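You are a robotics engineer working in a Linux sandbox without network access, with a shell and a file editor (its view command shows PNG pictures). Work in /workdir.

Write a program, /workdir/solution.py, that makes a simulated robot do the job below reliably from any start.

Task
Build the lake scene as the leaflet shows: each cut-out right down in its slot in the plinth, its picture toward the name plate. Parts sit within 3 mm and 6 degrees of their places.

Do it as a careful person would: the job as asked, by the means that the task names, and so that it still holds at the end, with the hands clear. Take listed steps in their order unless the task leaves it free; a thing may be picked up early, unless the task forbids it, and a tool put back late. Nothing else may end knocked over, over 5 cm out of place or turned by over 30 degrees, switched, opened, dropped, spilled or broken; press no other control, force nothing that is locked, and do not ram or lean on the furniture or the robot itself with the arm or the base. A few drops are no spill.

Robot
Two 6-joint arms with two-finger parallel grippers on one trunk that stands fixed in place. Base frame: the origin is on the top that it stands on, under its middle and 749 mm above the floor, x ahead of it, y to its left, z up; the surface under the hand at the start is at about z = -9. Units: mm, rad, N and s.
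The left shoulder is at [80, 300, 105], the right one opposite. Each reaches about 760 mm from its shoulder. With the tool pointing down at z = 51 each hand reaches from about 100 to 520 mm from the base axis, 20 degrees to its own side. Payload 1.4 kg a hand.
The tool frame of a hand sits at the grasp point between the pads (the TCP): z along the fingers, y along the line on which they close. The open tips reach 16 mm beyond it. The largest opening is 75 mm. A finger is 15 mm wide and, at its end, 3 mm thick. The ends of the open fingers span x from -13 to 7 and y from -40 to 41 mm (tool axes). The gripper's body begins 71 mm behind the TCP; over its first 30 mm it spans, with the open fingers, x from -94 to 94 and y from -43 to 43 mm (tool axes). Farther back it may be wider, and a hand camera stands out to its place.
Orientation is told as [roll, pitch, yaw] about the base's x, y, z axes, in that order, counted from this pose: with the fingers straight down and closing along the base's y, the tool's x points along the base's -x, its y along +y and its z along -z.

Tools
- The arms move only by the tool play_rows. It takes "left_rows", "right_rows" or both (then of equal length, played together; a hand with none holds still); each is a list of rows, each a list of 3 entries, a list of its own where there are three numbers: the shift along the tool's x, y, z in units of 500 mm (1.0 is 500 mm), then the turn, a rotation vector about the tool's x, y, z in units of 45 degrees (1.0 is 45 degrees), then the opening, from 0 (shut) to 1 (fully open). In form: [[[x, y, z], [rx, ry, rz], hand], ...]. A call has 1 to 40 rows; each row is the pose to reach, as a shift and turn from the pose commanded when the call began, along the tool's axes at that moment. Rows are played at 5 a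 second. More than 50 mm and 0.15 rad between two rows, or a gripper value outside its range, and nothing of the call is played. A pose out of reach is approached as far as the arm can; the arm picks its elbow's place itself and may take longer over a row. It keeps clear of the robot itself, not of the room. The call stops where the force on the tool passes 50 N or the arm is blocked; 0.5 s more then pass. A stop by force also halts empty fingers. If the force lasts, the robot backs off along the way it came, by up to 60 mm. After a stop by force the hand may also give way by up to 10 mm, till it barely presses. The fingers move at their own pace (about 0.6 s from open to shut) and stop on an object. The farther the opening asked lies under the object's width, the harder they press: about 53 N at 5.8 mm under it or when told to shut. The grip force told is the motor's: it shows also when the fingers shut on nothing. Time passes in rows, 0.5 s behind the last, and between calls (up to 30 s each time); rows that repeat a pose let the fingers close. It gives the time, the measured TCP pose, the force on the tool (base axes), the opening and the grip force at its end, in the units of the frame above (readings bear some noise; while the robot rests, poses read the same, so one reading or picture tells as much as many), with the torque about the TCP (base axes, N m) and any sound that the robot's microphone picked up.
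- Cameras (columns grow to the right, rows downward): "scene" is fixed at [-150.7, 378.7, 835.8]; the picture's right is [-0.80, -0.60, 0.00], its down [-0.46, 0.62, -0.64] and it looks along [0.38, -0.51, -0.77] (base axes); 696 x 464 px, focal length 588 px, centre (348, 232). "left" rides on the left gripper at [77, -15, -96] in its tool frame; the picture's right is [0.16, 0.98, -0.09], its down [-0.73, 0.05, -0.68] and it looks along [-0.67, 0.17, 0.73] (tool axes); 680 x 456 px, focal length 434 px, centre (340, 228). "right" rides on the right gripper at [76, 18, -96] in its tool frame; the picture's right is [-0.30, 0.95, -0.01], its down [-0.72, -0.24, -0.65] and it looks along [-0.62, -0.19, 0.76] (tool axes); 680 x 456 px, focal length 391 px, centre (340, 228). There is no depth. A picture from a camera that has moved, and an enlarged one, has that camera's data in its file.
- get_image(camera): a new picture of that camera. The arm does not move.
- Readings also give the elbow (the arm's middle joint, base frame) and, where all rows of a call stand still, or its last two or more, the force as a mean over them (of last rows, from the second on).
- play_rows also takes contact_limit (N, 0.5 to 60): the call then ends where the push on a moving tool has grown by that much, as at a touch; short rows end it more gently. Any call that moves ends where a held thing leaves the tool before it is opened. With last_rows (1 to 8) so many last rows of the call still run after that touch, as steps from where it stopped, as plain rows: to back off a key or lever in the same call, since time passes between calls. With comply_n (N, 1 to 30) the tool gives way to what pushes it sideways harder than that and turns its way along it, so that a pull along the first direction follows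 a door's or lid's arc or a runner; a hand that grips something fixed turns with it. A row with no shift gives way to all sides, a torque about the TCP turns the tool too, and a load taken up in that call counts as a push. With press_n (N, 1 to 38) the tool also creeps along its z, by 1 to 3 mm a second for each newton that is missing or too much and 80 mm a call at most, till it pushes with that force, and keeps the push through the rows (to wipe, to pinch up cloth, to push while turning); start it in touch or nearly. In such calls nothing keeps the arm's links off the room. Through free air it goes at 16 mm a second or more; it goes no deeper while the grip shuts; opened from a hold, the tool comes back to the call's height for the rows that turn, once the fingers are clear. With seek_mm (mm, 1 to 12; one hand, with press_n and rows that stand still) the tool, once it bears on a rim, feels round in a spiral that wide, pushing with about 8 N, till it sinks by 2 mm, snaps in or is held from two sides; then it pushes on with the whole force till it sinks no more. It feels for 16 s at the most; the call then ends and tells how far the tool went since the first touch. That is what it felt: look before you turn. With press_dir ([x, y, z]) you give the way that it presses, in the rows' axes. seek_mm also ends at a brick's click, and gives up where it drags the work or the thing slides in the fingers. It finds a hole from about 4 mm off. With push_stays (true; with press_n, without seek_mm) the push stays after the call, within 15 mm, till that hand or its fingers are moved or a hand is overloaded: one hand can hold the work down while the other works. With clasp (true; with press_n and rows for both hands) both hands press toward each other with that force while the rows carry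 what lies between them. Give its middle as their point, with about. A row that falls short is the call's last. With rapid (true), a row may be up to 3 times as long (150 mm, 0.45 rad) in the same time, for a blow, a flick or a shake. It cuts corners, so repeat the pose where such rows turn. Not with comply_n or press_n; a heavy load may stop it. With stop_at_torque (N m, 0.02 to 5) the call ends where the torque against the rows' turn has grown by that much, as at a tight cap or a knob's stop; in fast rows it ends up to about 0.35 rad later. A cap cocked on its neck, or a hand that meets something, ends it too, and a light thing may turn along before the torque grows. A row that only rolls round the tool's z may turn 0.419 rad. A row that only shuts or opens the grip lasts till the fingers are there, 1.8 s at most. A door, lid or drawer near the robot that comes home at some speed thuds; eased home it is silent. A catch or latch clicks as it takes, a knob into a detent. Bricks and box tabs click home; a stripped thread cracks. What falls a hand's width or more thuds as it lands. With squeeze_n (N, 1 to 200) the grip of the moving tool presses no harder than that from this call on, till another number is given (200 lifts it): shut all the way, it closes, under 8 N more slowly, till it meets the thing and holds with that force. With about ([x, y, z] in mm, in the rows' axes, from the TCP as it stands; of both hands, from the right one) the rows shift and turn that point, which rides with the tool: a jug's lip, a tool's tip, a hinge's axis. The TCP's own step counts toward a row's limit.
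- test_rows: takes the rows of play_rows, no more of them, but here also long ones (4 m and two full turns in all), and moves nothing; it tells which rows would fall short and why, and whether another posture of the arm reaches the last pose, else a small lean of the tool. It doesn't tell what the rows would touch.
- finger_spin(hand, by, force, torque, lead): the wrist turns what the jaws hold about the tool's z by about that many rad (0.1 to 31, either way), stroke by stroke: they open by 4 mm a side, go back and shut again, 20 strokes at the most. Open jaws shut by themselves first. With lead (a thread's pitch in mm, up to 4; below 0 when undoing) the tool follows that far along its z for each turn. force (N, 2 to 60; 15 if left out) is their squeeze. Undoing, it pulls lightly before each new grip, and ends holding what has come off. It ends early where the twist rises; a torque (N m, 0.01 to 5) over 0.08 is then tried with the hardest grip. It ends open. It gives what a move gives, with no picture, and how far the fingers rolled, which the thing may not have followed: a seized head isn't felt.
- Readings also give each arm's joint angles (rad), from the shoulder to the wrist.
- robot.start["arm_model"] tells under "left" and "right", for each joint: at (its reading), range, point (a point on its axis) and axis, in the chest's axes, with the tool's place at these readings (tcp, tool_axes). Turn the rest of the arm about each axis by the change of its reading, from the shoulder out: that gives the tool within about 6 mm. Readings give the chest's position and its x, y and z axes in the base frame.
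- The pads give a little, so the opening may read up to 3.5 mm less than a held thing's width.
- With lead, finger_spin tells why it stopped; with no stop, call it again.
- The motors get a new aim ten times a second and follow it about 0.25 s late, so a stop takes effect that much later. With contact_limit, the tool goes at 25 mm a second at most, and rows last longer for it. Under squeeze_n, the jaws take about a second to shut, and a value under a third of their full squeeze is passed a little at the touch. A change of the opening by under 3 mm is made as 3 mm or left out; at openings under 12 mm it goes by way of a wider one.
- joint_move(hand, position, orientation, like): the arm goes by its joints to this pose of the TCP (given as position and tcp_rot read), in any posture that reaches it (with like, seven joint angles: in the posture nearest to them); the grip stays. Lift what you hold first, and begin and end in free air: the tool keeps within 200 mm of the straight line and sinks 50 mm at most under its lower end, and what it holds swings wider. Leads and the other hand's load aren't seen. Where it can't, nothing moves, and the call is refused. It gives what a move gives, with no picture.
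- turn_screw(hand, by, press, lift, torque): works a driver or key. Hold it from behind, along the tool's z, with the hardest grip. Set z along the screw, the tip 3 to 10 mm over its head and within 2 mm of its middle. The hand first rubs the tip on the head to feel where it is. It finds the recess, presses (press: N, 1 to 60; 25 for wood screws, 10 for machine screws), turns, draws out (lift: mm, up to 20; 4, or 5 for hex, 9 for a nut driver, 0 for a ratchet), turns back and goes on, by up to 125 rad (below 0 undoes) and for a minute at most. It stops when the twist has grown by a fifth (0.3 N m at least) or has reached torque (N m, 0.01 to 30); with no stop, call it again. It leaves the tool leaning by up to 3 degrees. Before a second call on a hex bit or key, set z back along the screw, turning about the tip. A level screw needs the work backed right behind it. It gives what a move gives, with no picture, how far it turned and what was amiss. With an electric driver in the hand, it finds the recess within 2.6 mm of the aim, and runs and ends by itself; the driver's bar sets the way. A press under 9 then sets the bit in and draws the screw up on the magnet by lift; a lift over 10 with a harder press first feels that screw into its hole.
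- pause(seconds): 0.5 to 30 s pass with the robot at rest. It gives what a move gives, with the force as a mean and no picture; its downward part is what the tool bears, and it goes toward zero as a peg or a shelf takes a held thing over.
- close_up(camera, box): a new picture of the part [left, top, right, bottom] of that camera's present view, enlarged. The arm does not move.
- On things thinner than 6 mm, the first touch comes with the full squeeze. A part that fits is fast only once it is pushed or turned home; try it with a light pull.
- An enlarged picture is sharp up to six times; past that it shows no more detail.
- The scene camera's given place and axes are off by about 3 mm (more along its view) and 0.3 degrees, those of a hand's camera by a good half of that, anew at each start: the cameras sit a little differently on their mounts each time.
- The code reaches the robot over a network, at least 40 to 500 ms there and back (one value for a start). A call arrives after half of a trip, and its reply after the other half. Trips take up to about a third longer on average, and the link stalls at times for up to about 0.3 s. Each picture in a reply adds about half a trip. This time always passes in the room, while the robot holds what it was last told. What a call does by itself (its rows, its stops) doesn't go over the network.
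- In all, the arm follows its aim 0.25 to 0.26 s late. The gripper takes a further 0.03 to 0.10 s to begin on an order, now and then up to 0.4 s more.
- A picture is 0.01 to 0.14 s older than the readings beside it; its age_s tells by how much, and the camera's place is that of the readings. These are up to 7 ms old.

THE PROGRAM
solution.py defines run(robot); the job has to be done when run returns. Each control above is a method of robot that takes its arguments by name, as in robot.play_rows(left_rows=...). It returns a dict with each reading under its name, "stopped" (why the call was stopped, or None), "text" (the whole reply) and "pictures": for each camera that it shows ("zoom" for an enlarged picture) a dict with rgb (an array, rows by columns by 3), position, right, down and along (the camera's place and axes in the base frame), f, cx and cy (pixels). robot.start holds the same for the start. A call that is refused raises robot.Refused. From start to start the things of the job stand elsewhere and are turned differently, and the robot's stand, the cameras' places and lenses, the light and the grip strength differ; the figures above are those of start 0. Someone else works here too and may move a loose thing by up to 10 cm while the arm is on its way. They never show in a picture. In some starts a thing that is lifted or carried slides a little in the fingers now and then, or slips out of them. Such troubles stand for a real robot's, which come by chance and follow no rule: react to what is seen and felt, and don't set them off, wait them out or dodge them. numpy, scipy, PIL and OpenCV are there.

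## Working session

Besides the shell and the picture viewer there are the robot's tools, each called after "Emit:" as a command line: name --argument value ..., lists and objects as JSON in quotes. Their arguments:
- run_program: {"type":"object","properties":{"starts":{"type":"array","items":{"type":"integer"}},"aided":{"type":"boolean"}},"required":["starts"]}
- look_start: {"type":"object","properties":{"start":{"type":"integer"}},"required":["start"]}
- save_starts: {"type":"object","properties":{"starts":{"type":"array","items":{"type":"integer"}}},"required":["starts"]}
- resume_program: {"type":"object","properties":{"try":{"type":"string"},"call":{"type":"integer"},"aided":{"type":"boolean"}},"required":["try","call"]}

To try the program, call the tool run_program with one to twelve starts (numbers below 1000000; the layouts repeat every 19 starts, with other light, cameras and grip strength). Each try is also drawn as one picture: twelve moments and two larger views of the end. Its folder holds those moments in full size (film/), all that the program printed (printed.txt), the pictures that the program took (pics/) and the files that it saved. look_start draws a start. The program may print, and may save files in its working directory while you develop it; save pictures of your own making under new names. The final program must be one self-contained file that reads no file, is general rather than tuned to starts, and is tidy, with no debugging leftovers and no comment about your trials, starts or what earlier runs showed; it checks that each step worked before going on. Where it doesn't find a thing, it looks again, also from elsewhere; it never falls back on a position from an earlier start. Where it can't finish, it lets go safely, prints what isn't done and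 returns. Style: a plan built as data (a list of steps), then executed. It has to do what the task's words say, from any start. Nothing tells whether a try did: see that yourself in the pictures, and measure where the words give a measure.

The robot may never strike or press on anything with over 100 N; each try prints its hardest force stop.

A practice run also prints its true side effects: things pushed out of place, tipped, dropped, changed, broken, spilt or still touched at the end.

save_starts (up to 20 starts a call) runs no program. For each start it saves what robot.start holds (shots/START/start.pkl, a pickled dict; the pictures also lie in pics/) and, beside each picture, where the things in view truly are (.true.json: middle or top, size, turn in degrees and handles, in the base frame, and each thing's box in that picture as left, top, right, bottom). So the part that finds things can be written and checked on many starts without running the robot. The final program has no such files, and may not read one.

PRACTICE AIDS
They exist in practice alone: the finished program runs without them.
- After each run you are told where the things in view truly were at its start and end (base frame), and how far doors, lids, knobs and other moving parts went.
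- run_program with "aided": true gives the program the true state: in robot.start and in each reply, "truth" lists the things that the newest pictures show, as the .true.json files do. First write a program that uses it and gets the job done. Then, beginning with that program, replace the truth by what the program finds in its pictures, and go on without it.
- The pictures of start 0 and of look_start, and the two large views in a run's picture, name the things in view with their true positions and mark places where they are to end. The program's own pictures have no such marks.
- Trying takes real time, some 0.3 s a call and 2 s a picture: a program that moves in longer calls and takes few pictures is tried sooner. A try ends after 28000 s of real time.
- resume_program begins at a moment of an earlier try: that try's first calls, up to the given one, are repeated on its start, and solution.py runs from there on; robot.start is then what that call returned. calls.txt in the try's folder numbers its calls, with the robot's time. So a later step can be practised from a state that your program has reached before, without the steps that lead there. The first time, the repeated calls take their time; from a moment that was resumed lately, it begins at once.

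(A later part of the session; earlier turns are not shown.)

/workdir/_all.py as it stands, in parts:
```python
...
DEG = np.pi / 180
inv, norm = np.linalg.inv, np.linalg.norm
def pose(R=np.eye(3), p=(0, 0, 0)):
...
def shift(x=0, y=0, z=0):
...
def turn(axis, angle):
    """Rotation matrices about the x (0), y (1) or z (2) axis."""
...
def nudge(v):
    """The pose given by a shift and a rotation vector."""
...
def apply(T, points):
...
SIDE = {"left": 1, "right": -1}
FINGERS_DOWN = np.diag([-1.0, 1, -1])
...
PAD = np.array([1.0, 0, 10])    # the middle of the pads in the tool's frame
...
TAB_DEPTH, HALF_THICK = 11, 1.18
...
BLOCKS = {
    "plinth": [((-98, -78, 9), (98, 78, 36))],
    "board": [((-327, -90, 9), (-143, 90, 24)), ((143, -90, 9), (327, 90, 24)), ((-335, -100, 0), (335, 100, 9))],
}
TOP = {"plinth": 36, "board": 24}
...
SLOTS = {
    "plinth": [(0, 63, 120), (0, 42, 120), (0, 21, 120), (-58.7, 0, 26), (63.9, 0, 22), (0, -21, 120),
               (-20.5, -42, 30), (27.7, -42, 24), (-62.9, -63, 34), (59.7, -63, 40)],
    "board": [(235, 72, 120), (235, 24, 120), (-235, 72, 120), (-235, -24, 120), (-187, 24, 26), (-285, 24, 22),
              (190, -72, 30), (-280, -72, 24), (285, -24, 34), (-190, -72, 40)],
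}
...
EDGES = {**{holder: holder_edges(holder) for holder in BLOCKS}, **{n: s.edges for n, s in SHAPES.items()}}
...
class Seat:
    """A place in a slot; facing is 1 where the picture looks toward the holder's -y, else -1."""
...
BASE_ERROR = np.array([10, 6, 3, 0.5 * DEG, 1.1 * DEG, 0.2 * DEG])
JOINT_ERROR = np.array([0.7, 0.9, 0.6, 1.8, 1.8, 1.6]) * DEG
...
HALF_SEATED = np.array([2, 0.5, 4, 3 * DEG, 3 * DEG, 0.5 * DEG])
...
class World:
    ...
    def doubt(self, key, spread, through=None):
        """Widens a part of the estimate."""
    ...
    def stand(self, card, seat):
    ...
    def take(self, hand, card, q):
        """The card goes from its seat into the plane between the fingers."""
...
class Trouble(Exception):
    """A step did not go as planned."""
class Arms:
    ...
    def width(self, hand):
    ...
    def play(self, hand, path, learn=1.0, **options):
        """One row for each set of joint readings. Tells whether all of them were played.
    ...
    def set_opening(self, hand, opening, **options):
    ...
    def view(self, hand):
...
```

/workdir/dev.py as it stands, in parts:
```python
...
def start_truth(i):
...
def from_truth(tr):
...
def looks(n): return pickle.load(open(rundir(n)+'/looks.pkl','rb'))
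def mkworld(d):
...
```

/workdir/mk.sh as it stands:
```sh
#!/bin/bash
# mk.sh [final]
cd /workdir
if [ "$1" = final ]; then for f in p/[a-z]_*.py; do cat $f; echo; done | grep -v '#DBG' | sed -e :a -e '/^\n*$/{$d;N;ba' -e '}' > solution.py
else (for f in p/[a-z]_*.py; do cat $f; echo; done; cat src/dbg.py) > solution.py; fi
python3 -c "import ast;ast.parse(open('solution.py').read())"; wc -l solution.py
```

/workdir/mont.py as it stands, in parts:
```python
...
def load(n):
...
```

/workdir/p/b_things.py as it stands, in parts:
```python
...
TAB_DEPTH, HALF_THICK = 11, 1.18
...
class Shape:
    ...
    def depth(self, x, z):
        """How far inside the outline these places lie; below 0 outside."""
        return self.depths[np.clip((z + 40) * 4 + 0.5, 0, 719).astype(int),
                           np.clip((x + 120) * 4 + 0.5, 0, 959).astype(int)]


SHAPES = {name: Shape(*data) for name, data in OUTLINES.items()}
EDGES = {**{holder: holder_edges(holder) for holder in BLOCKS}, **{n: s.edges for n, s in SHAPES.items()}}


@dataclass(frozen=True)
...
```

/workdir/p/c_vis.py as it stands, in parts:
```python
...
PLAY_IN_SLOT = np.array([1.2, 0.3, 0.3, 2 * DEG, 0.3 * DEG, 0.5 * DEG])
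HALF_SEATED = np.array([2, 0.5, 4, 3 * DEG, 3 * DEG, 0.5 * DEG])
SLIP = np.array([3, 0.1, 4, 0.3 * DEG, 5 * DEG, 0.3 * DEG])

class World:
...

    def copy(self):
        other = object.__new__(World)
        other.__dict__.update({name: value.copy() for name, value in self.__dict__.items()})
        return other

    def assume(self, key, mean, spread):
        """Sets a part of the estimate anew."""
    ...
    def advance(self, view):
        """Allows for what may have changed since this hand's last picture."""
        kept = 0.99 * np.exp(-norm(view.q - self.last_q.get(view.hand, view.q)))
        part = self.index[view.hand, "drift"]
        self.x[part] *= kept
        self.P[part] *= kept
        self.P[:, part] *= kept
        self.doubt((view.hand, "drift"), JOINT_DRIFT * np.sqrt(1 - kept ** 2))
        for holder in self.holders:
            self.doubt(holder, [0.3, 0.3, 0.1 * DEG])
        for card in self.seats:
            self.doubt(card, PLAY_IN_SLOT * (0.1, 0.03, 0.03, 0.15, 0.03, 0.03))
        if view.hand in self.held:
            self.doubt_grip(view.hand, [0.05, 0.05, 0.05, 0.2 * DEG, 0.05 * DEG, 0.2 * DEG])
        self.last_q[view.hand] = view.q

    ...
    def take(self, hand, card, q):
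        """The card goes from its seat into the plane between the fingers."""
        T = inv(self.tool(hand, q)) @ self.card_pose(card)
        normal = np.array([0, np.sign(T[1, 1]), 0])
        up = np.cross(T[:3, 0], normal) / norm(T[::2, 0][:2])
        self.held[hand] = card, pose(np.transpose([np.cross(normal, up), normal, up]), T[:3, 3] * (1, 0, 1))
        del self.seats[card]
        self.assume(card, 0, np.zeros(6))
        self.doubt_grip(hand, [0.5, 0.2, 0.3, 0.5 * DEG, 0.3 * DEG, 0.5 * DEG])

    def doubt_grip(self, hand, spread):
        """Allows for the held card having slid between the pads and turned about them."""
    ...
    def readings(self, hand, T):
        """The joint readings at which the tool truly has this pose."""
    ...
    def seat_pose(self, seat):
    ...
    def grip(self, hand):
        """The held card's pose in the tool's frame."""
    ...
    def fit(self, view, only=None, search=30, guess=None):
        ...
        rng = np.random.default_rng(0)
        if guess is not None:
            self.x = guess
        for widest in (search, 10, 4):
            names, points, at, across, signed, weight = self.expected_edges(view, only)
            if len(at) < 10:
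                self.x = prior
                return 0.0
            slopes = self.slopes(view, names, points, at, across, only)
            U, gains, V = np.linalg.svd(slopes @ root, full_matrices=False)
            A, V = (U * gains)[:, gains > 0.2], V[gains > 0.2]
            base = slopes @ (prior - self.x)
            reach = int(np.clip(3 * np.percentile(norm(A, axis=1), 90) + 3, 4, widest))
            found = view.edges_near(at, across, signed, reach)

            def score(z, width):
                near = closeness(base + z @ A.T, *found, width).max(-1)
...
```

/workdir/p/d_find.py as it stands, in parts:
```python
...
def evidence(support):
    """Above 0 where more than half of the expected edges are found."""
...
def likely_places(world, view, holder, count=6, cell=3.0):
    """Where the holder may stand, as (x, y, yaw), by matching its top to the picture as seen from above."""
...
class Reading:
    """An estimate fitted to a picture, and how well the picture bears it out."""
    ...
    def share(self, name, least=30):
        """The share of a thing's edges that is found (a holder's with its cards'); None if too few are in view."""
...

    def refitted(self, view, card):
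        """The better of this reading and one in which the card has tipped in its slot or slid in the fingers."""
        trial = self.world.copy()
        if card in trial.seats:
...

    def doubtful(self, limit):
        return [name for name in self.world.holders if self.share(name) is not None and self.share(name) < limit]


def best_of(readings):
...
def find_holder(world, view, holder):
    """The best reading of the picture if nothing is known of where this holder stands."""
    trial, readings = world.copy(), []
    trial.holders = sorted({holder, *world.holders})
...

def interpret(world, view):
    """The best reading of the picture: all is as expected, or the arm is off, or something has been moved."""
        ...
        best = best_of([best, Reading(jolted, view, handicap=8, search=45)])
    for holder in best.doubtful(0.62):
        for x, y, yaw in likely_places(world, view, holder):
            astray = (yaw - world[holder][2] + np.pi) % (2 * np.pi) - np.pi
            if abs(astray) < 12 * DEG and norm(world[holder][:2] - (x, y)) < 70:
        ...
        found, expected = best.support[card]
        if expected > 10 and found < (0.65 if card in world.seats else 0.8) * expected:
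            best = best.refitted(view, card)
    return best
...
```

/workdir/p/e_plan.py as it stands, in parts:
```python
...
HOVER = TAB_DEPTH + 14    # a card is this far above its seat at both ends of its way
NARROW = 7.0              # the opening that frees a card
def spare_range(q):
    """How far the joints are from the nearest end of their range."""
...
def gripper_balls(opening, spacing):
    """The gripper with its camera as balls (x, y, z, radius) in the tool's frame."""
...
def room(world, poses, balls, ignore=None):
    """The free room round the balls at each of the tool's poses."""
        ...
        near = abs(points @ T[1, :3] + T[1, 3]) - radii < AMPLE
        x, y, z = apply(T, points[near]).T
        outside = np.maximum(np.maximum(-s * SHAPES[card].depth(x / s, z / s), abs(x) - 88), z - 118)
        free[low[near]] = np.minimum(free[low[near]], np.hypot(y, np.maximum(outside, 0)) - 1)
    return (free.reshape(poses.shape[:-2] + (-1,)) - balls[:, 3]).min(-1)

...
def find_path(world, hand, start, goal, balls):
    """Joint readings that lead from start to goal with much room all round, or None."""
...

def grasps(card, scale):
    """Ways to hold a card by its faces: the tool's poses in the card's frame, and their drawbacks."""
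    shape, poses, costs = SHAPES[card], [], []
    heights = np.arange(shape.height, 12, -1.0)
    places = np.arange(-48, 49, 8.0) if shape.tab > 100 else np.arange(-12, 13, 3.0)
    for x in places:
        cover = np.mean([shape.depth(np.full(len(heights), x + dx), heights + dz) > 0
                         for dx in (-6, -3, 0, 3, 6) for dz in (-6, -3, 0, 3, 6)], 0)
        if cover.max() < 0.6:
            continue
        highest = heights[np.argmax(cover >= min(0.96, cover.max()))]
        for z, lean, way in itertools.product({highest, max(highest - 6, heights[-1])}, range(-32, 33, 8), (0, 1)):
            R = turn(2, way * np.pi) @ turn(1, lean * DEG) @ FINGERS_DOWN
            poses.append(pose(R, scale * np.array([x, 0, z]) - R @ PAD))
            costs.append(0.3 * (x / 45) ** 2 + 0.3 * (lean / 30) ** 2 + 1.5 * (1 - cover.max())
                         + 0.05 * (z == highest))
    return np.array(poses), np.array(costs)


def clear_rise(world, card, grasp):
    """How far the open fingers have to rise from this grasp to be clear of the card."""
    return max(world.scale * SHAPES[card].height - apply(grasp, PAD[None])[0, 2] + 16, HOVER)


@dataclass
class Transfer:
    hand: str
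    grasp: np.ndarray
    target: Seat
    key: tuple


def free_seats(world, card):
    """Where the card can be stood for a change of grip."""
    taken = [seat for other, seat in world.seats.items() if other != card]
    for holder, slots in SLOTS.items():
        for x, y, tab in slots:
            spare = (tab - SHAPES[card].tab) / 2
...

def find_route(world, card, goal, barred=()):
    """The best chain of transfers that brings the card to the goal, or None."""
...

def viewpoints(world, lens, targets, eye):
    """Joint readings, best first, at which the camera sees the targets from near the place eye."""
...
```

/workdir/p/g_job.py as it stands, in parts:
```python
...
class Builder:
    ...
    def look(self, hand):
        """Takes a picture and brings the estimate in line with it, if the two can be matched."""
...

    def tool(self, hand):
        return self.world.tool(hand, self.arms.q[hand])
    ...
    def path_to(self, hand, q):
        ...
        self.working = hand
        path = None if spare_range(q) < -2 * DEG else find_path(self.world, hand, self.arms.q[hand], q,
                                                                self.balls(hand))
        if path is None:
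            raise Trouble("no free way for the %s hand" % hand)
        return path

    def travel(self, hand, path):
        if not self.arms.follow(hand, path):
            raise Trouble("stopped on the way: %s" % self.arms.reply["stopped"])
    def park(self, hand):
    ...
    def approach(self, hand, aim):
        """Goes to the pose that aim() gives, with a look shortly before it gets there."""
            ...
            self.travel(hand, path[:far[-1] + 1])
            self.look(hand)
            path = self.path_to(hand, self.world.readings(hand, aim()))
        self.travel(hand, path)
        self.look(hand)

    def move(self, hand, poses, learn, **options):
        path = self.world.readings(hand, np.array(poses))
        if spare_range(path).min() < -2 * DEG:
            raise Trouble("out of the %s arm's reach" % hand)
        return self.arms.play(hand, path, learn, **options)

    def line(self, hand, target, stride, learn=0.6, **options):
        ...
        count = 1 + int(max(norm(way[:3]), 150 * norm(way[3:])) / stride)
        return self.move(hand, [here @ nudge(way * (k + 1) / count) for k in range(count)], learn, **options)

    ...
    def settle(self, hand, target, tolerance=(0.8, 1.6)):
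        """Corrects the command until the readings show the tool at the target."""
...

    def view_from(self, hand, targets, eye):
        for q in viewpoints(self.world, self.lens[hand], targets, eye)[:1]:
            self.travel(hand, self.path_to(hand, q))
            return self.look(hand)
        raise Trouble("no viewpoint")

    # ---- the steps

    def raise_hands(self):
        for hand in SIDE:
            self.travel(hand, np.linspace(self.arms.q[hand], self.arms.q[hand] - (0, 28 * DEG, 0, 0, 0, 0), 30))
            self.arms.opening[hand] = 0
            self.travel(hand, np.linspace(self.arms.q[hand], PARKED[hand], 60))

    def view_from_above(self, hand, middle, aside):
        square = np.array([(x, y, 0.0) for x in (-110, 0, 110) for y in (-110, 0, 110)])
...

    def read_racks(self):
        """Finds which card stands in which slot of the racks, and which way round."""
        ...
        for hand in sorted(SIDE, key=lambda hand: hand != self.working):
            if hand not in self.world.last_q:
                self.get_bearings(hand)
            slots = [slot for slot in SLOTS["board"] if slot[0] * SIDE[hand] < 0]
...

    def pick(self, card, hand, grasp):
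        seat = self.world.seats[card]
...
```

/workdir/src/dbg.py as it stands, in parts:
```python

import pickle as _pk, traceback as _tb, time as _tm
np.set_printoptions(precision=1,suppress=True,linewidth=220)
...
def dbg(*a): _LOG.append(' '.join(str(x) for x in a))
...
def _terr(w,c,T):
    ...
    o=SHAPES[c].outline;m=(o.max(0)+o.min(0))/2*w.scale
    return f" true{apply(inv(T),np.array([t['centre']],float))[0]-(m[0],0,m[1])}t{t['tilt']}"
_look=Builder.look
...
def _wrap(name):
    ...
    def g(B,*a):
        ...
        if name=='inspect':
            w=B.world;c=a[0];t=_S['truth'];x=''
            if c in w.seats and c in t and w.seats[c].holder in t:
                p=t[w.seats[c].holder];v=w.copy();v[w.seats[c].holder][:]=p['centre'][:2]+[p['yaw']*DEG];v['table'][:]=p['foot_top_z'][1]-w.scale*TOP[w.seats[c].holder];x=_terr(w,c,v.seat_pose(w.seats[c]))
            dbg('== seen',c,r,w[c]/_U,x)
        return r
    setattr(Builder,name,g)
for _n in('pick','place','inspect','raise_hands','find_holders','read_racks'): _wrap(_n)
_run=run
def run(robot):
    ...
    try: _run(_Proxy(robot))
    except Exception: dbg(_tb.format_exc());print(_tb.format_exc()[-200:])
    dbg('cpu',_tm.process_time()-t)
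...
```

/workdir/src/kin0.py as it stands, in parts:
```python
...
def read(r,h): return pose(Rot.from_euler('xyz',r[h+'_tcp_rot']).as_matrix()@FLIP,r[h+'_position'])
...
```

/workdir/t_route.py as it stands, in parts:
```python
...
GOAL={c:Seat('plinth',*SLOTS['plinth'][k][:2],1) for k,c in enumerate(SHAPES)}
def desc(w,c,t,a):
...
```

```bash
cd /workdir && cat > ed.py <<'E'
def sub(f,a,b):
    f='/workdir/'+f;s=open(f).read();assert s.count(a)==1,(f,a,s.count(a));open(f,'w').write(s.replace(a,b))
def cut(f,a,b,new):
    f='/workdir/'+f;s=open(f).read();i=s.index(a);j=s.index(b,i+1) if b else len(s);open(f,'w').write(s[:i]+new+s[j:])
E
python3 - <<'E'
from ed import *
f='p/b_things.py'
sub(f,'''                           np.clip((x + 120) * 4 + 0.5, 0, 959).astype(int)]
''','''                           np.clip((x + 120) * 4 + 0.5, 0, 959).astype(int)]

    def distance(self, points):
        x, y, z = np.moveaxis(points, -1, 0)
        outside = np.maximum.reduce([-self.depth(x, z), abs(x) - 88, z - self.height, 0 * x])
        return np.hypot(y, outside) - HALF_THICK
''')
f='p/c_vis.py'
sub(f,'''        if view.hand in self.held:
            self.doubt_grip(view.hand, [0.05, 0.05, 0.05, 0.2 * DEG, 0.05 * DEG, 0.2 * DEG])
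''','')
sub(f,'[0.5, 0.2, 0.3, 0.5 * DEG, 0.3 * DEG, 0.5 * DEG]','[0.5, 0.12, 0.3, 0.1 * DEG, 0.3 * DEG, 0.1 * DEG]')
sub(f,'SLIP = np.array([3, 0.1, 4, 0.3 * DEG, 5 * DEG, 0.3 * DEG])','SLIP = np.array([3, 0, 4, 0, 5 * DEG, 0])')
sub(f,'''            slopes = self.slopes(view, names, points, at, across, only)
            U,''','''            if view.hand in self.held and not only:    # it looks the same in picture after picture
                weight[names == self.held[view.hand][0]] *= 0.3
            slopes = self.slopes(view, names, points, at, across, only)
            U,''')
f='p/d_find.py'
cut(f,'    def refitted(','    def doubtful(','''    def refitted(self, view, card, before):
        """The better of this reading and one in which the card has tipped in its slot or slid in the fingers."""
        trial, handicap = self.world.copy(), evidence(self.support) - self.score
        if card in trial.seats:
            trial.assume(card, 0, np.maximum(PLAY_IN_SLOT, before.spread(card)))
        else:
            trial.assume(card, before[card], np.zeros(6))
            trial.doubt_grip(view.hand, SLIP)
        return best_of([self, Reading(trial, view, handicap + (2 if card in trial.seats else 5), only=card, search=40)])

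''')
sub(f,'best.refitted(view, card)','best.refitted(view, card, world)')
sub(f,'found < (0.65 if card in world.seats else 0.8) * expected','found < 0.7 * expected')
cut(f,'    trial, readings = world.copy(), []','def interpret','''    def reading(place):
        trial = world.copy()
        trial.holders = sorted({holder, *world.holders})
        trial.assume(holder, place, [40, 40, 10 * DEG])
        return Reading(trial, view, handicap=15, search=24)

    best = best_of(map(reading, likely_places(world, view, holder)))
    return best if holder == "board" else best_of([best, reading(best.world[holder] + (0, 0, np.pi))])


''')
sub(f,'''    for holder in best.doubtful(0.62):
        best = best_of([best, find_holder(world, view, holder)])
''','''    moved = world
    for holder in best.doubtful(0.62):
        found = find_holder(moved, view, holder)
        if found.score > best.score and (found.share(holder, 60) or 0) > 0.65:
            best, moved = found, moved.copy()
            moved.assume(holder, found.world[holder], [10, 10, 3 * DEG])
''')
f='p/c_vis.py'
sub(f,'''    def copy(self):''','''    def spread(self, key):
        return np.sqrt(abs(np.diag(self.P)[self.index[key]]))

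    def copy(self):''')
f='p/e_plan.py'
sub(f,'''        x, y, z = apply(T, points[near]).T
        outside = np.maximum(np.maximum(-s * SHAPES[card].depth(x / s, z / s), abs(x) - 88), z - 118)
        free[low[near]] = np.minimum(free[low[near]], np.hypot(y, np.maximum(outside, 0)) - 1)
''','''        free[low[near]] = np.minimum(free[low[near]], s * SHAPES[card].distance(apply(T, points[near]) / s))
''')
cut(f,'def grasps(','def free_seats(','''def grasps(card, scale):
    """Ways to hold a card by its faces: the tool's poses in the card's frame, and their drawbacks."""
    shape, poses, costs = SHAPES[card], [], []
    heights = np.arange(shape.height, 12, -1.0)
    for x in np.arange(-56, 57, 8.0) if shape.tab > 100 else np.arange(-12, 13, 3.0):
        cover = np.mean([shape.depth(np.full(len(heights), x + dx), heights + dz) > 0
                         for dx in (-6, -3, 0, 3, 6) for dz in (-6, -3, 0, 3, 6)], 0)
        highest = np.argmax(cover >= min(0.96, cover.max()))
        for k, lean, way in itertools.product(highest + np.array([0, 6, 18, 32]), range(-32, 33, 8), (0, 1)):
            if k < len(heights) and cover[k] >= 0.6:
                R = turn(2, way * np.pi) @ turn(1, lean * DEG) @ FINGERS_DOWN
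                poses.append(pose(R, scale * np.array([x, 0, heights[k]]) - R @ PAD))
                costs.append(0.5 * (2 * x / shape.tab) ** 2 + 0.3 * (lean / 30) ** 2 + 1.5 * (1 - cover[k])
                             + 0.008 * abs(k - highest - 6))
    body = np.array([ball for ball in gripper_balls(0, 20) if ball[3]])
    clear = (scale * shape.distance(apply(np.array(poses), body[:, :3]) / scale) - body[:, 3]).min(1) > 8
    return np.array(poses)[clear], np.array(costs)[clear]


def ways_off(world, hand, card, seat, poses):
    """For each grasp, a pose within reach in which the open fingers have risen clear of the card."""
    rises = world.scale * SHAPES[card].height + 18 - apply(poses, PAD[None])[:, 0, 2]
    leans = shift(*PAD) @ pose(turn(1, np.array([0, -8, 8, -16, 16, -24, 24]) * DEG)) @ shift(*-PAD)
    options = (shift(z=rises) @ poses)[:, None] @ leans
    spare = np.minimum(spare_range(world.readings(hand, world.seat_pose(seat) @ options)), 5 * DEG)
    spare[:, 1:][options[:, 1:, 2, 2] > -np.cos(41 * DEG)] = -np.inf
    return options[np.arange(len(poses)), spare.argmax(1)]


@dataclass
class Transfer:
    hand: str
    grasp: np.ndarray
    target: Seat


''')
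cut(f,'def find_route(','def viewpoints(','''def find_route(world, card, goal, setbacks=()):
    """The best chain of transfers that brings the card from its seat or from a hand to the goal, or None.

    What is like one of the setbacks (seat, hand, grasp) counts as worse."""
    poses, drawbacks = grasps(card, world.scale)
    start, holding = world.seats.get(card), np.array([world.held.get(hand, "-")[0] == card for hand in SIDE])
    leeway = np.zeros(len(poses))
    for hand in itertools.compress(SIDE, holding):    # the grasp as it is now may come nearer to the limits
        poses, drawbacks, leeway = np.r_[poses, [inv(world.grip(hand))]], np.r_[drawbacks, 2], np.r_[leeway, 2.5]
    balls = gripper_balls(NARROW, 8)

    def seat_costs(seat, hand):
        tools = world.seat_pose(seat) @ np.array([poses, shift(z=HOVER / 2) @ poses, shift(z=HOVER) @ poses,
                                                  ways_off(world, hand, card, seat, poses)])
        spare = spare_range(world.readings(hand, tools)).min(0) / DEG + leeway
        free = np.full(len(poses), -99.0)
        if np.any(spare > 1):
            free[spare > 1] = room(world, tools[:, spare > 1], balls, ignore=card).min(0) + leeway[spare > 1]
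        costs = 0.4 * np.maximum(1 - spare / 6, 0) ** 2 + 0.5 * np.maximum(1 - free / 6, 0) ** 2
        for other_seat, other_hand, grasp in setbacks:
            if (other_seat, other_hand) == (seat, hand):
                costs += 0.7 * np.exp(-norm((poses - grasp) * (50, 50, 50, 1), axis=(1, 2)) / 40) + leeway
        return np.where(free > -4, costs, np.inf)

    def link(a, b):
        total = 1 + drawbacks + costs[a] + costs[b]
        h, k = np.unravel_index(np.argmin(total), total.shape)
        return total[h, k], Transfer(list(SIDE)[h], poses[k], b)

    costs = {seat: np.array([seat_costs(seat, hand) for hand in SIDE]) for seat in (start, goal) if seat}
    if not start:
        costs[start] = np.where(np.outer(holding, leeway), -drawbacks, np.inf)
    direct = link(start, goal)
    if direct[0] < 2.1:
        return [direct[1]]
    costs.update({seat: np.array([seat_costs(seat, hand) for hand in SIDE]) for seat in free_seats(world, card)})
    links = {(a, b): link(a, b) for a in costs for b in costs if b}
    routes = {b: (links[start, b][0], [links[start, b][1]]) for b in costs if b}
    for _, ((a, b), (cost, transfer)) in itertools.product(range(3), links.items()):
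        if a and routes[a][0] + cost < routes[b][0]:
            routes[b] = routes[a][0] + cost, routes[a][1] + [transfer]
    return routes[goal][1] if routes[goal][0] < np.inf else None


''')
E
cat t_route.py
```

```text
from dev import *
GOAL={c:Seat('plinth',*SLOTS['plinth'][k][:2],1) for k,c in enumerate(SHAPES)}
def desc(w,c,t,a):
    G=t.grasp;p=apply(G,PAD[None])[0]/w.scale;lean=np.degrees(np.arcsin(G[2,0]))
    b=gripper_balls(NARROW,8)
    fr=[room(w,w.seat_pose(s)@G,b,ignore=c) for s in(a,t.target)]
    return f"{t.hand[0]}({p[0]:.0f},{p[2]:.0f},{lean:.0f}|{min(fr):.0f})"+('' if t.target==GOAL[c] else f">{t.target.holder[0]}{t.target.x:.0f},{t.target.y}")
if __name__=='__main__':
  for i in [int(a) for a in sys.argv[2:]] or range(19):
    tr=start_truth(i)
    if 'board' not in tr or 'plinth' not in tr: continue
    w=from_truth(tr);o=[];t0=time.time();n=0
    for c in SHAPES:
        r=find_route(w,c,GOAL[c])
        if r is None: o.append(c+':NONE');w.seats[c]=GOAL[c];continue
        s=c[:3]+':'
        for t in r:
            a=w.seats.pop(c);s+=desc(w,c,t,a);n+=1
            if sys.argv[1]=='p':
                qa,qb=[w.readings(t.hand,w.seat_pose(x)@shift(z=HOVER)@t.grasp) for x in(a,t.target)]
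                b=np.vstack([gripper_balls(2,18),card_balls(w,c,inv(t.grasp))])
                p=find_path(w,t.hand,qa,qb,b)
                s+='[FAIL]' if p is None else '[%.0f]'%room(w,w.tool(t.hand,p),b).min()
            w.seats[c]=t.target
        o.append(s)
    print(i,n,'%.0fs'%(time.time()-t0),' '.join(o),flush=True)
```

```bash
cd /workdir && python3 - <<'E'
from ed import *
f='p/e_plan.py'
sub(f,'def find_route(world, card, goal, setbacks=()):','def find_route(world, card, goal, setbacks=(), missed=()):')
sub(f,'''    What is like one of the setbacks (seat, hand, grasp) counts as worse."""''','''    It shuns what is like one of the setbacks (seat, hand, grasp), and the seats missed in the present hold."""''')
sub(f,''' / 40) + leeway
        return np.where(free > -4, costs, np.inf)''',''' / 40)
        return np.where(free > -4, costs + leeway * missed.count(seat), np.inf)''')
f='p/g_job.py'
cut(f,'    def view_from(self','    # ---- the steps','''    def view_from(self, hand, targets, eye):
        """Brings the camera near the place eye and looks at the targets."""
        for q in viewpoints(self.world, self.lens[hand], targets, eye)[:4]:
            path = self.path_to(hand, q)
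            if path is not None:
                self.travel(hand, path)
                return self.look(hand)
        raise Trouble("no viewpoint for the %s hand" % hand)

    def view_from_above(self, hand, middle, aside, width=110):
        area = np.array([(x, y, 25) for x in (-110, 0, 110) for y in np.linspace(-width, width, 5)])
        return self.view_from(hand, area + np.r_[middle, 0], np.r_[np.add(middle, aside), 355])

''')
sub(f,'''        path = None if spare_range(q) < -2 * DEG else find_path(self.world, hand, self.arms.q[hand], q,
                                                                self.balls(hand))
        if path is None:
            raise Trouble("no free way for the %s hand" % hand)
        return path

    def travel(self, hand, path):
''','''        if spare_range(q) > -3 * DEG:
            return find_path(self.world, hand, self.arms.q[hand], q, self.balls(hand))

    def travel(self, hand, path):
        if path is None:
            raise Trouble("no free way for the %s hand" % hand)
''')
sub(f,'''            self.look(hand)
            path = self.path_to(hand, self.world.readings(hand, aim()))
        self.travel(hand, path)
        self.look(hand)
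''','''            self.watch(hand)
            path = self.path_to(hand, self.world.readings(hand, aim()))
        self.travel(hand, path)
        self.watch(hand)
''')
sub(f,'''    def tool(self, hand):''','''    def watch(self, hand):
        """A look that has to show things where they were."""
        before = self.world
        self.look(hand)
        for holder in BLOCKS:
            if holder in self.lost or norm(before[holder][:2] - self.world[holder][:2]) > 15:
                raise Trouble("the %s is not where it was" % holder)

    def tool(self, hand):''')
sub(f,'if spare_range(path).min() < -2 * DEG:','if spare_range(path).min() < -3 * DEG:')
sub(f,'''        return self.arms.play(hand, path, learn, **options)
''','''        if not self.arms.play(hand, path, learn, **options):
            raise Trouble("the %s hand was stopped: %s" % (hand, self.arms.reply["stopped"]))
''')
sub(f,"        return self.move(hand, [here @","        self.move(hand, [here @")
s=open(f).read();i=s.rindex('    def view_from_above(');j=s.index('    def read_racks(')
open(f,'w').write(s[:i]+'''    def find_plinth(self):
        for hand, y in (("right", -50), ("right", -170), ("left", 70), ("left", 190), ("left", -50)):
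            rough = find_holder(self.world, self.view_from_above(hand, (285, y), (-25, 130 * SIDE[hand])), "plinth")
            if rough.shows("plinth", 0.65):
                view = self.view_from_above(hand, rough.world["plinth"][:2], (-130, 0))
                fine = find_holder(self.world, view, "plinth")
                if fine.shows("plinth", 0.78):
                    self.world = fine.world
                    return
        raise Trouble("the plinth was not found")

    def overviews(self, hand, width):
        for aside in ((-130, 0), (-25, 130), (-110, 110), (-150, -70)):
            yield self.view_from_above(hand, self.world["plinth"][:2], np.multiply(aside, (1, SIDE[hand])), width)

    def find_racks(self):
        for view in self.overviews(self.working, 240):
            reading = find_holder(self.world, view, "board")
            if reading.shows("board", 0.52):
                self.world = reading.world
                return
        raise Trouble("the racks were not found")

    def get_bearings(self, hand):
        """Looks over the work until a picture shows it clearly."""
        before = self.world.copy()
        for _ in self.overviews(hand, 150):
            if not self.lost and self.reading.shows("plinth", 0.68):
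                return
            self.world = before.copy()
        raise Trouble("the %s hand's camera does not find the plinth" % hand)

'''+s[j:])
sub(f,"            if hand not in self.world.last_q:\n","            if hand != self.working:\n")
cut(f,'    def pick(self',None,'''    def holds_something(self, hand):
        return self.arms.opening[hand] == 0 and 0.6 < self.arms.width(hand) < 3

    def pick(self, card, hand, grasp):
        seat = self.world.seats[card]
        above = ways_off(self.world, hand, card, seat, grasp[None])[0]
        spare = room(self.world, self.world.seat_pose(seat) @ grasp, gripper_balls(NARROW, 8), ignore=card)
        self.arms.opening[hand] = NARROW + np.clip(2 * (spare - 3), 0, 11)

        def aim(tool, level):
            """The tool's pose in line with the card, which may lean, at this share of its height."""
            x, y = (nudge(self.world[card]) @ (0, 0, level * self.world.scale * SHAPES[card].height, 1))[:2]
            return self.world.seat_pose(seat) @ shift(x, y) @ tool

        self.approach(hand, lambda: aim(above, 1))
        self.settle(hand, aim(above, 1), (1.2, 2.5))
        self.line(hand, aim(grasp, 0.8), 5, contact_limit=25)
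        self.watch(hand)
        self.settle(hand, aim(grasp, 0))
        self.arms.set_opening(hand, 0)
        if not self.holds_something(hand):
            raise Trouble("the fingers did not close on the %s" % card)
        self.world.doubt(card, PLAY_IN_SLOT * (0.3, 1, 0.3, 1, 1, 0.3))
        self.watch(hand)
        self.world.take(hand, card, self.arms.q[hand])
        self.line(hand, shift(z=HOVER) @ self.tool(hand), 4)
        self.world.doubt(seat.holder, [1, 1, 0.5 * DEG])
        self.watch(hand)

    def place(self, card, hand, seat):
        def aim(height, x=0, y=0):
            return self.world.seat_pose(seat) @ shift(x, y, height) @ inv(self.world.grip(hand))

        def height():
            return (inv(self.world.seat_pose(seat)) @ self.tool(hand) @ self.world.grip(hand))[2, 3]

        def enters(x, y):
            self.settle(hand, aim(rim + 3, x, y))
            self.line(hand, aim(rim - 4.5, x, y), 2, learn=0)
            if height() < rim - 1.2:
                self.line(hand, aim(-3.5), 3, learn=0, contact_limit=20)
                if height() < 2.5:
                    return True
            self.line(hand, aim(rim + 6, x, y), 5, learn=0)
            return False

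        rim = self.world.scale * TAB_DEPTH
        self.approach(hand, lambda: aim(HOVER))
        for offsets in SEARCH:
            self.settle(hand, aim(rim + 6), (1.5, 3))
            self.watch(hand)
            entered = any(enters(x, y) for x, y in offsets)
            self.world.doubt(seat.holder, [1.5, 1.5, 0.7 * DEG])
            if entered:
                break
        else:
            raise Trouble("the %s does not enter the slot" % card)
        self.line(hand, aim(0), 4, learn=0)
        above = ways_off(self.world, hand, card, seat, inv(self.world.grip(hand))[None])[0]
        self.arms.set_opening(hand, NARROW)
        self.world.stand(card, seat)
        self.line(hand, self.world.seat_pose(seat) @ above, 8)

    def inspect(self, card, hand):
        """Looks at the card from before its face. Tells whether it stands right down in its slot."""
        corners = self.world.scale * SHAPES[card].tab_corners
        for eye in ((0, -140, 220), (-70, -120, 190), (70, -120, 190)):
            seat = self.world.seat_pose(self.world.seats[card])
            self.world.assume(card, 0, HALF_SEATED)
            self.view_from(hand, apply(seat, self.world.scale * EDGES[card][::7, 0]), (seat @ (*eye, 1))[:3])
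            lifted = (apply(nudge(self.world[card]), corners) - corners)[:, 2].max()
            if not self.lost and self.reading.shows(card, 0.5, least=15) and lifted < 2.2:
                self.world.assume(card, self.world[card] * (1, 1, 0, 1, 0, 0), PLAY_IN_SLOT / 2)
                return True
        return False

    def back_off(self, hand):
        """Takes the hand up out of the work, with the card that it may hold."""
        if hand not in self.world.held and self.arms.opening[hand] < NARROW:
            self.arms.set_opening(hand, NARROW)
        rises = shift(z=np.arange(0, 120, 4)) @ self.tool(hand)
        rises = rises[np.minimum.accumulate(spare_range(self.world.readings(hand, rises))) > -3 * DEG]
        if len(rises):
            self.line(hand, rises[np.minimum(room(self.world, rises, self.balls(hand)), 12).argmax()], 6)

    def put(self, card):
        goal = Seat("plinth", *SLOTS["plinth"][list(SHAPES).index(card)][:2], 1)
        setbacks, missed, attempt = [], [], None
        for _ in range(16):
            try:
                if attempt:
                    self.back_off(self.working)
                    self.get_bearings(self.working)
                    setbacks.append(attempt)
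                route = find_route(self.world, card, goal, setbacks, missed)
                if route is None:
                    break
                hand, grasp, target = route[0].hand, route[0].grasp, route[0].target
                attempt = self.world.seats.get(card, target), hand, grasp
                if card in self.world.seats:
                    missed = []
                    self.pick(card, hand, grasp)
                else:
                    missed.append(target)
                    self.place(card, hand, target)
                    if self.inspect(card, hand) and target == goal:
                        return
                attempt = None
            except Trouble as trouble:
                print(trouble)
                if self.working in self.world.held and not self.holds_something(self.working):
                    raise Trouble("the %s has slipped out" % card)
        raise Trouble("no way to bring the %s to its slot" % card)


# Where the tab is tried, along and across the slot; there is a new look before each group.
SEARCH = [[(0, 0), (0, 0)], [(0, 1.3), (0, -1.3), (3, 0), (-3, 0)],
          [(0, 0), (3, 1), (-3, -1), (3, -1), (-3, 1)], [(0, 2.5), (0, -2.5), (6, 0), (-6, 0)]]
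PLAN = [("raise_hands",), ("find_plinth",), ("find_racks",), ("read_racks",)] + [("put", card) for card in SHAPES]


def run(robot):
    builder = Builder(robot)
    for step, *arguments in PLAN:
        getattr(builder, step)(*arguments)
    builder.park(builder.working)
''')
sub(f,"self.line(hand, aim(-3.5), 3, learn=0, contact_limit=20)","self.line(hand, aim(-3.5), 3, learn=0)")
f='p/d_find.py'
sub(f,'''    def refitted(''','''    def shows(self, name, share, least=60):
        return (self.share(name, least) or 0) > share

    def refitted(''')
sub(f,"(found.share(holder, 60) or 0) > 0.65","found.shows(holder, 0.65)")
f='src/dbg.py'
sub(f,"'find_holders',","'find_plinth','find_racks','back_off',")
sub(f,'''    return f" true{apply(inv(T),np.array([t['centre']],float))[0]-(m[0],0,m[1])}t{t['tilt']}"''',
'''    d=[np.r_[w[k][:2],w['table']+w.scale*TOP[k]]-(p['centre'][:2]+p['foot_top_z'][1:]) for k,p in _S['truth'].items() if k in BLOCKS]
    if not d: return ''
    return f" true{apply(inv(T),np.array([t['centre']],float)+np.mean(d,0))[0]-(m[0],0,m[1])}t{t['tilt']}/{np.arccos(min(T[2,2],1))/DEG:.0f}"''')
cut(f,"            w=B.world;c=a[0];t=_S['truth'];x=''","            dbg('== seen'","            w=B.world;c=a[0];x=_terr(w,c,w.seat_pose(w.seats[c]))\n")
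sub(f,"print(_tb.format_exc()[-200:])","print(_tb.format_exc()[-90:])")
sub(f,'import pickle as _pk','def print(*a): dbg("PRINT",*a)\nimport pickle as _pk')
E
cat > t_rr.py <<'E'
from t_route import *
rng=np.random.default_rng(int(sys.argv[1]))
for n in range(int(sys.argv[2])):
    i=(n*2+int(sys.argv[1]))%19;tr=start_truth(i)
    w=mkworld(looks('18_16')[-1]['after']) if 'board' not in tr or 'plinth' not in tr else from_truth(tr)
    for h in SIDE: w[h,'joints'][:]=rng.normal(size=6)*JOINT_ERROR;w[h,'base'][:]=rng.normal(size=6)*BASE_ERROR*(.5,.5,.5,.5,.5,.5)-(0,0,0,0,DEG,0)
    if len(sys.argv)>3: w['plinth'][2]=rng.uniform(0,6.28)
    o=[];t0=time.time()
    for c in SHAPES:
        r=find_route(w,c,GOAL[c]);a=w.seats[c]
        if r is None: o.append(c+':NONE')
        elif len(r)>2 or c in('sky','mountain'): o.append(c[:3]+':'+desc(w,c,r[-1],a)+'*%d'%len(r))
        elif len(r)>1: o.append(c[:3])
        w.seats[c]=GOAL[c]
    print(i,'%.0fs'%(time.time()-t0),' '.join(o),flush=True)
E
export OMP_NUM_THREADS=1; (python3 t_rr.py 0 10 > /tmp/a.txt & sleep 2; python3 t_rr.py 1 9 > /tmp/b.txt; wait); cat /tmp/a.txt /tmp/b.txt; ./mk.sh
```

```text
0 2s sky:r(24,104,16|35)*1 mou:r(32,73,-8|2)*1
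2 4s sky:r(8,105,-8|35)*1 mou:r(0,52,0|-0)*1 map swa
4 2s sky:r(-24,92,16|35)*1 mou:r(0,52,0|0)*1 ten
6 4s sky:r(0,105,-24|10)*1 mou:l(-8,47,0|-1)*2 boa
8 4s sky:r(0,93,-8|35)*1 mou:r(0,52,0|-0)*2 pin lak
10 1s sky:r(-32,102,8|35)*1 mou:r(0,52,0|-0)*1
12 2s sky:r(-56,96,8|35)*1 mou:l(32,73,-8|1)*1 boa
14 2s sky:r(-16,92,-16|35)*1 mou:r(32,73,-8|2)*1 ten
16 4s sky:r(16,78,-8|23)*1 mou:r(32,73,0|4)*1 hil pin lak
18 1s sky:r(-56,96,-16|35)*1 mou:r(0,52,0|-0)*1
1 1s sky:r(16,104,-16|11)*1 mou:r(32,73,-8|1)*1
3 3s sky:r(16,92,0|35)*1 mou:l(-16,43,-16|-1)*1 pin lak
5 1s sky:r(56,84,-8|13)*1 mou:r(8,51,-32|-0)*1
7 1s sky:r(0,93,-8|35)*1 mou:r(8,51,-16|-0)*1
9 1s sky:r(-16,104,-24|29)*1 mou:r(8,51,-8|-0)*1
11 3s sky:NONE mou:r(0,52,-8|-0)*1 ten
13 2s sky:r(-8,105,-16|27)*1 mou:l(-8,47,-8|-1)*1 ten
15 2s sky:r(8,105,-16|35)*1 mou:l(8,51,0|-1)*1 ten
17 2s sky:r(0,105,8|35)*1 mou:l(0,52,-8|-0)*1
1370 solution.py
```

```bash
cd /workdir && sed -i 's|+ 0.5 \* np.maximum(1 - free / 6, 0) \*\* 2|+ np.maximum(1 - free / 6, 0) ** 2|' p/e_plan.py && cat > t_a.py <<'E'
from t_route import *
w=from_truth(start_truth(11));rng=np.random.default_rng(0)
print(w['board'],w['plinth'],w.scale)
for k in range(20):
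    for h in SIDE: w[h,'joints'][:]=rng.normal(size=6)*JOINT_ERROR;w[h,'base'][:]=rng.normal(size=6)*BASE_ERROR*.5-(0,0,0,0,DEG,0)
    r=find_route(w,'sky',GOAL['sky']);print(r and [desc(w,'sky',t,w.seats['sky']) for t in r])
    if r is None: break
poses,_=grasps('sky',w.scale)
for seat in[w.seats['sky'],GOAL['sky']]:
  for h in SIDE:
    tools=w.seat_pose(seat)@shift(z=np.array([0,25]))@poses[:,None]
    q=w.readings(h,tools);ok=spare_range(q).min(-1)>DEG
    for k in(1,-1):
      m=poses[:,1,1]*k>0;b=np.argmax(np.where(m,spare_range(q).min(-1),-9))
      print(seat.holder,h,k,sorted({round(np.arcsin(p[2,0])/DEG) for p in poses[ok&m]}),q[b,1]/DEG)
print([ (j['range']) for j in pickle.load(open('shots/0/start.pkl','rb'))['arm_model']['left']['joints']])
E
python3 t_a.py
```

```text
[312.   -53.    -1.54] [287.   -22.    -1.41] 0.9925373134328358
['r(-56,96,-24|35)']
['r(0,105,-16|25)']
['r(8,93,-16|17)']
['r(0,105,-16|25)']
['r(0,93,-16|25)']
['r(8,93,-16|17)']
None
board left 1 [] [-54.9     nan    nan    nan -16.07 -30.37]
board left -1 [] [-50.32  60.94  22.63  72.44 -18.11 145.3 ]
board right 1 [-32, -24, -16, -8, 0, 8, 16, 24, 32] [ -3.28  16.26  94.6   76.71  14.97 -84.1 ]
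board right -1 [-32, -24, -16, -8, 0, 8, 16, 24, 32] [  8.94  16.65  94.09  77.32 -16.64  83.21]
plinth left 1 [-32, -24, -16, -8] [-36.36   9.63  97.24  51.66 -20.89 -41.53]
plinth left -1 [] [-25.85   0.2  110.55  52.2  -24.66 127.7 ]
plinth right 1 [0, 8, 16, 24, 32] [ 17.59  14.62  97.96  68.06  30.97 -99.72]
plinth right -1 [-32, -24, -16, -8] [42.32 24.78 76.3  65.66 25.96 52.4 ]Traceback (most recent call last):
  File "/workdir/t_a.py", line 16, in <module>
    print([ (j['range']) for j in pickle.load(open('shots/0/start.pkl','rb'))['arm_model']['left']['joints']])
                                  ~~~~~~~~~~~~~~~~~~~~~~~~~~~~~~~~~~~~~~~~~~~~~~~~~~~~~~~~~~~~~~~~^^^^^^^^^^
KeyError: 'joints'
```

```bash
cd /workdir && sed -i '$d' t_a.py && sed -i 's/^    tools=w.seat_pose(seat)@shift.*/    tools=w.seat_pose(seat)@np.stack([poses,ways_off(w,h,"sky",seat,poses)],1)/; s/;print(r and.*//' t_a.py && echo "print(str(pickle.load(open('shots/0/start.pkl','rb'))['arm_model']['left'])[:900])" >> t_a.py && python3 t_a.py | grep -v left.[-1]
```

```text
[312.   -53.    -1.54] [287.   -22.    -1.41] 0.9925373134328358
board right 1 [] [ -9.82  19.07  88.96  85.28  30.18 -75.75]
board right -1 [] [ 12.37  17.89  86.53  86.23 -24.28  79.1 ]
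plinth right 1 [0, 8, 16, 24, 32] [  20.17   14.35   92.24   72.46   30.73 -102.75]
plinth right -1 [-32, -24, -16, -8, 0] [42.26 26.23 65.77 74.76 25.98 52.46]
{'at': [0.00436, 0.43668, 0.0, 1.25611, 1.4495, 1.56853, 0.00593], 'range': [[-2.58309, 3.01942], [-1.53589, 2.05949], [0.0, 0.0], [0.03491, 3.05433], [-1.53589, 1.53589], [0.03491, 3.10669], [-2.05949, 2.05949]], 'point': [[60.0, 300.0, -40.9], [80.0, 299.9, 0.0], [80.0, 299.9, 0.0], [191.6, 299.4, 239.3], [442.1, 298.3, 269.0], [481.6, 298.1, 195.0], [442.1, 298.2, 159.7]], 'axis': [[0.0, 0.0, -1.0], [0.0044, 1.0, 0.0], [0.0, 0.0, 0.0], [0.0044, 1.0, 0.0], [0.0044, 1.0, 0.0], [1.0, -0.0044, -0.0005], [0.0005, 0.0022, 1.0]], 'slides': [False, False, False, False, False, False, False], 'tcp': [398.0, 297.9, 28.8], 'tool_axes': [[-1.0, -0.0015, 0.0005], [-0.0015, 1.0, -0.0022], [-0.0005, -0.0022, -1.0]]}
```

```bash
cd /workdir && python3 - <<'E'
from ed import *
f='p/e_plan.py'
sub(f,'''    leans = shift(*PAD) @ pose(turn(1, np.array([0, -8, 8, -16, 16, -24, 24]) * DEG)) @ shift(*-PAD)
''','''    across, within = np.transpose(list(itertools.product((0, -5, 5, -10, 10), (0, -8, 8, -16, 16)))) * DEG
    leans = shift(*PAD) @ pose(turn(0, across) @ turn(1, within)) @ shift(*-PAD)
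''')
E
export OMP_NUM_THREADS=1; (python3 t_rr.py 0 38 y > /tmp/a.txt & sleep 2; python3 t_rr.py 1 38 > /tmp/b.txt; wait); cat /tmp/a.txt /tmp/b.txt | grep -E 'NONE|\*[34]'; head -8 /tmp/b.txt; ./mk.sh
```

```text
1 2s sky:r(16,104,-16|11)*1 mou:r(32,73,-8|1)*1
3 5s sky:r(0,79,-8|34)*1 mou:r(32,73,-24|1)*1 pin lak
5 3s sky:r(0,79,-8|35)*1 mou:r(8,51,-32|-0)*1
7 2s sky:r(0,93,-8|35)*1 mou:r(32,73,-16|1)*1
9 3s sky:r(-16,104,-24|29)*1 mou:r(8,51,-8|-0)*1
11 3s sky:r(0,79,-16|25)*1 mou:r(0,52,-8|-0)*1 ten
13 4s sky:r(8,105,-8|26)*1 mou:l(-8,47,-8|-1)*1 ten
15 4s sky:r(8,105,-16|35)*1 mou:l(8,51,0|-1)*1 ten
1371 solution.py
```

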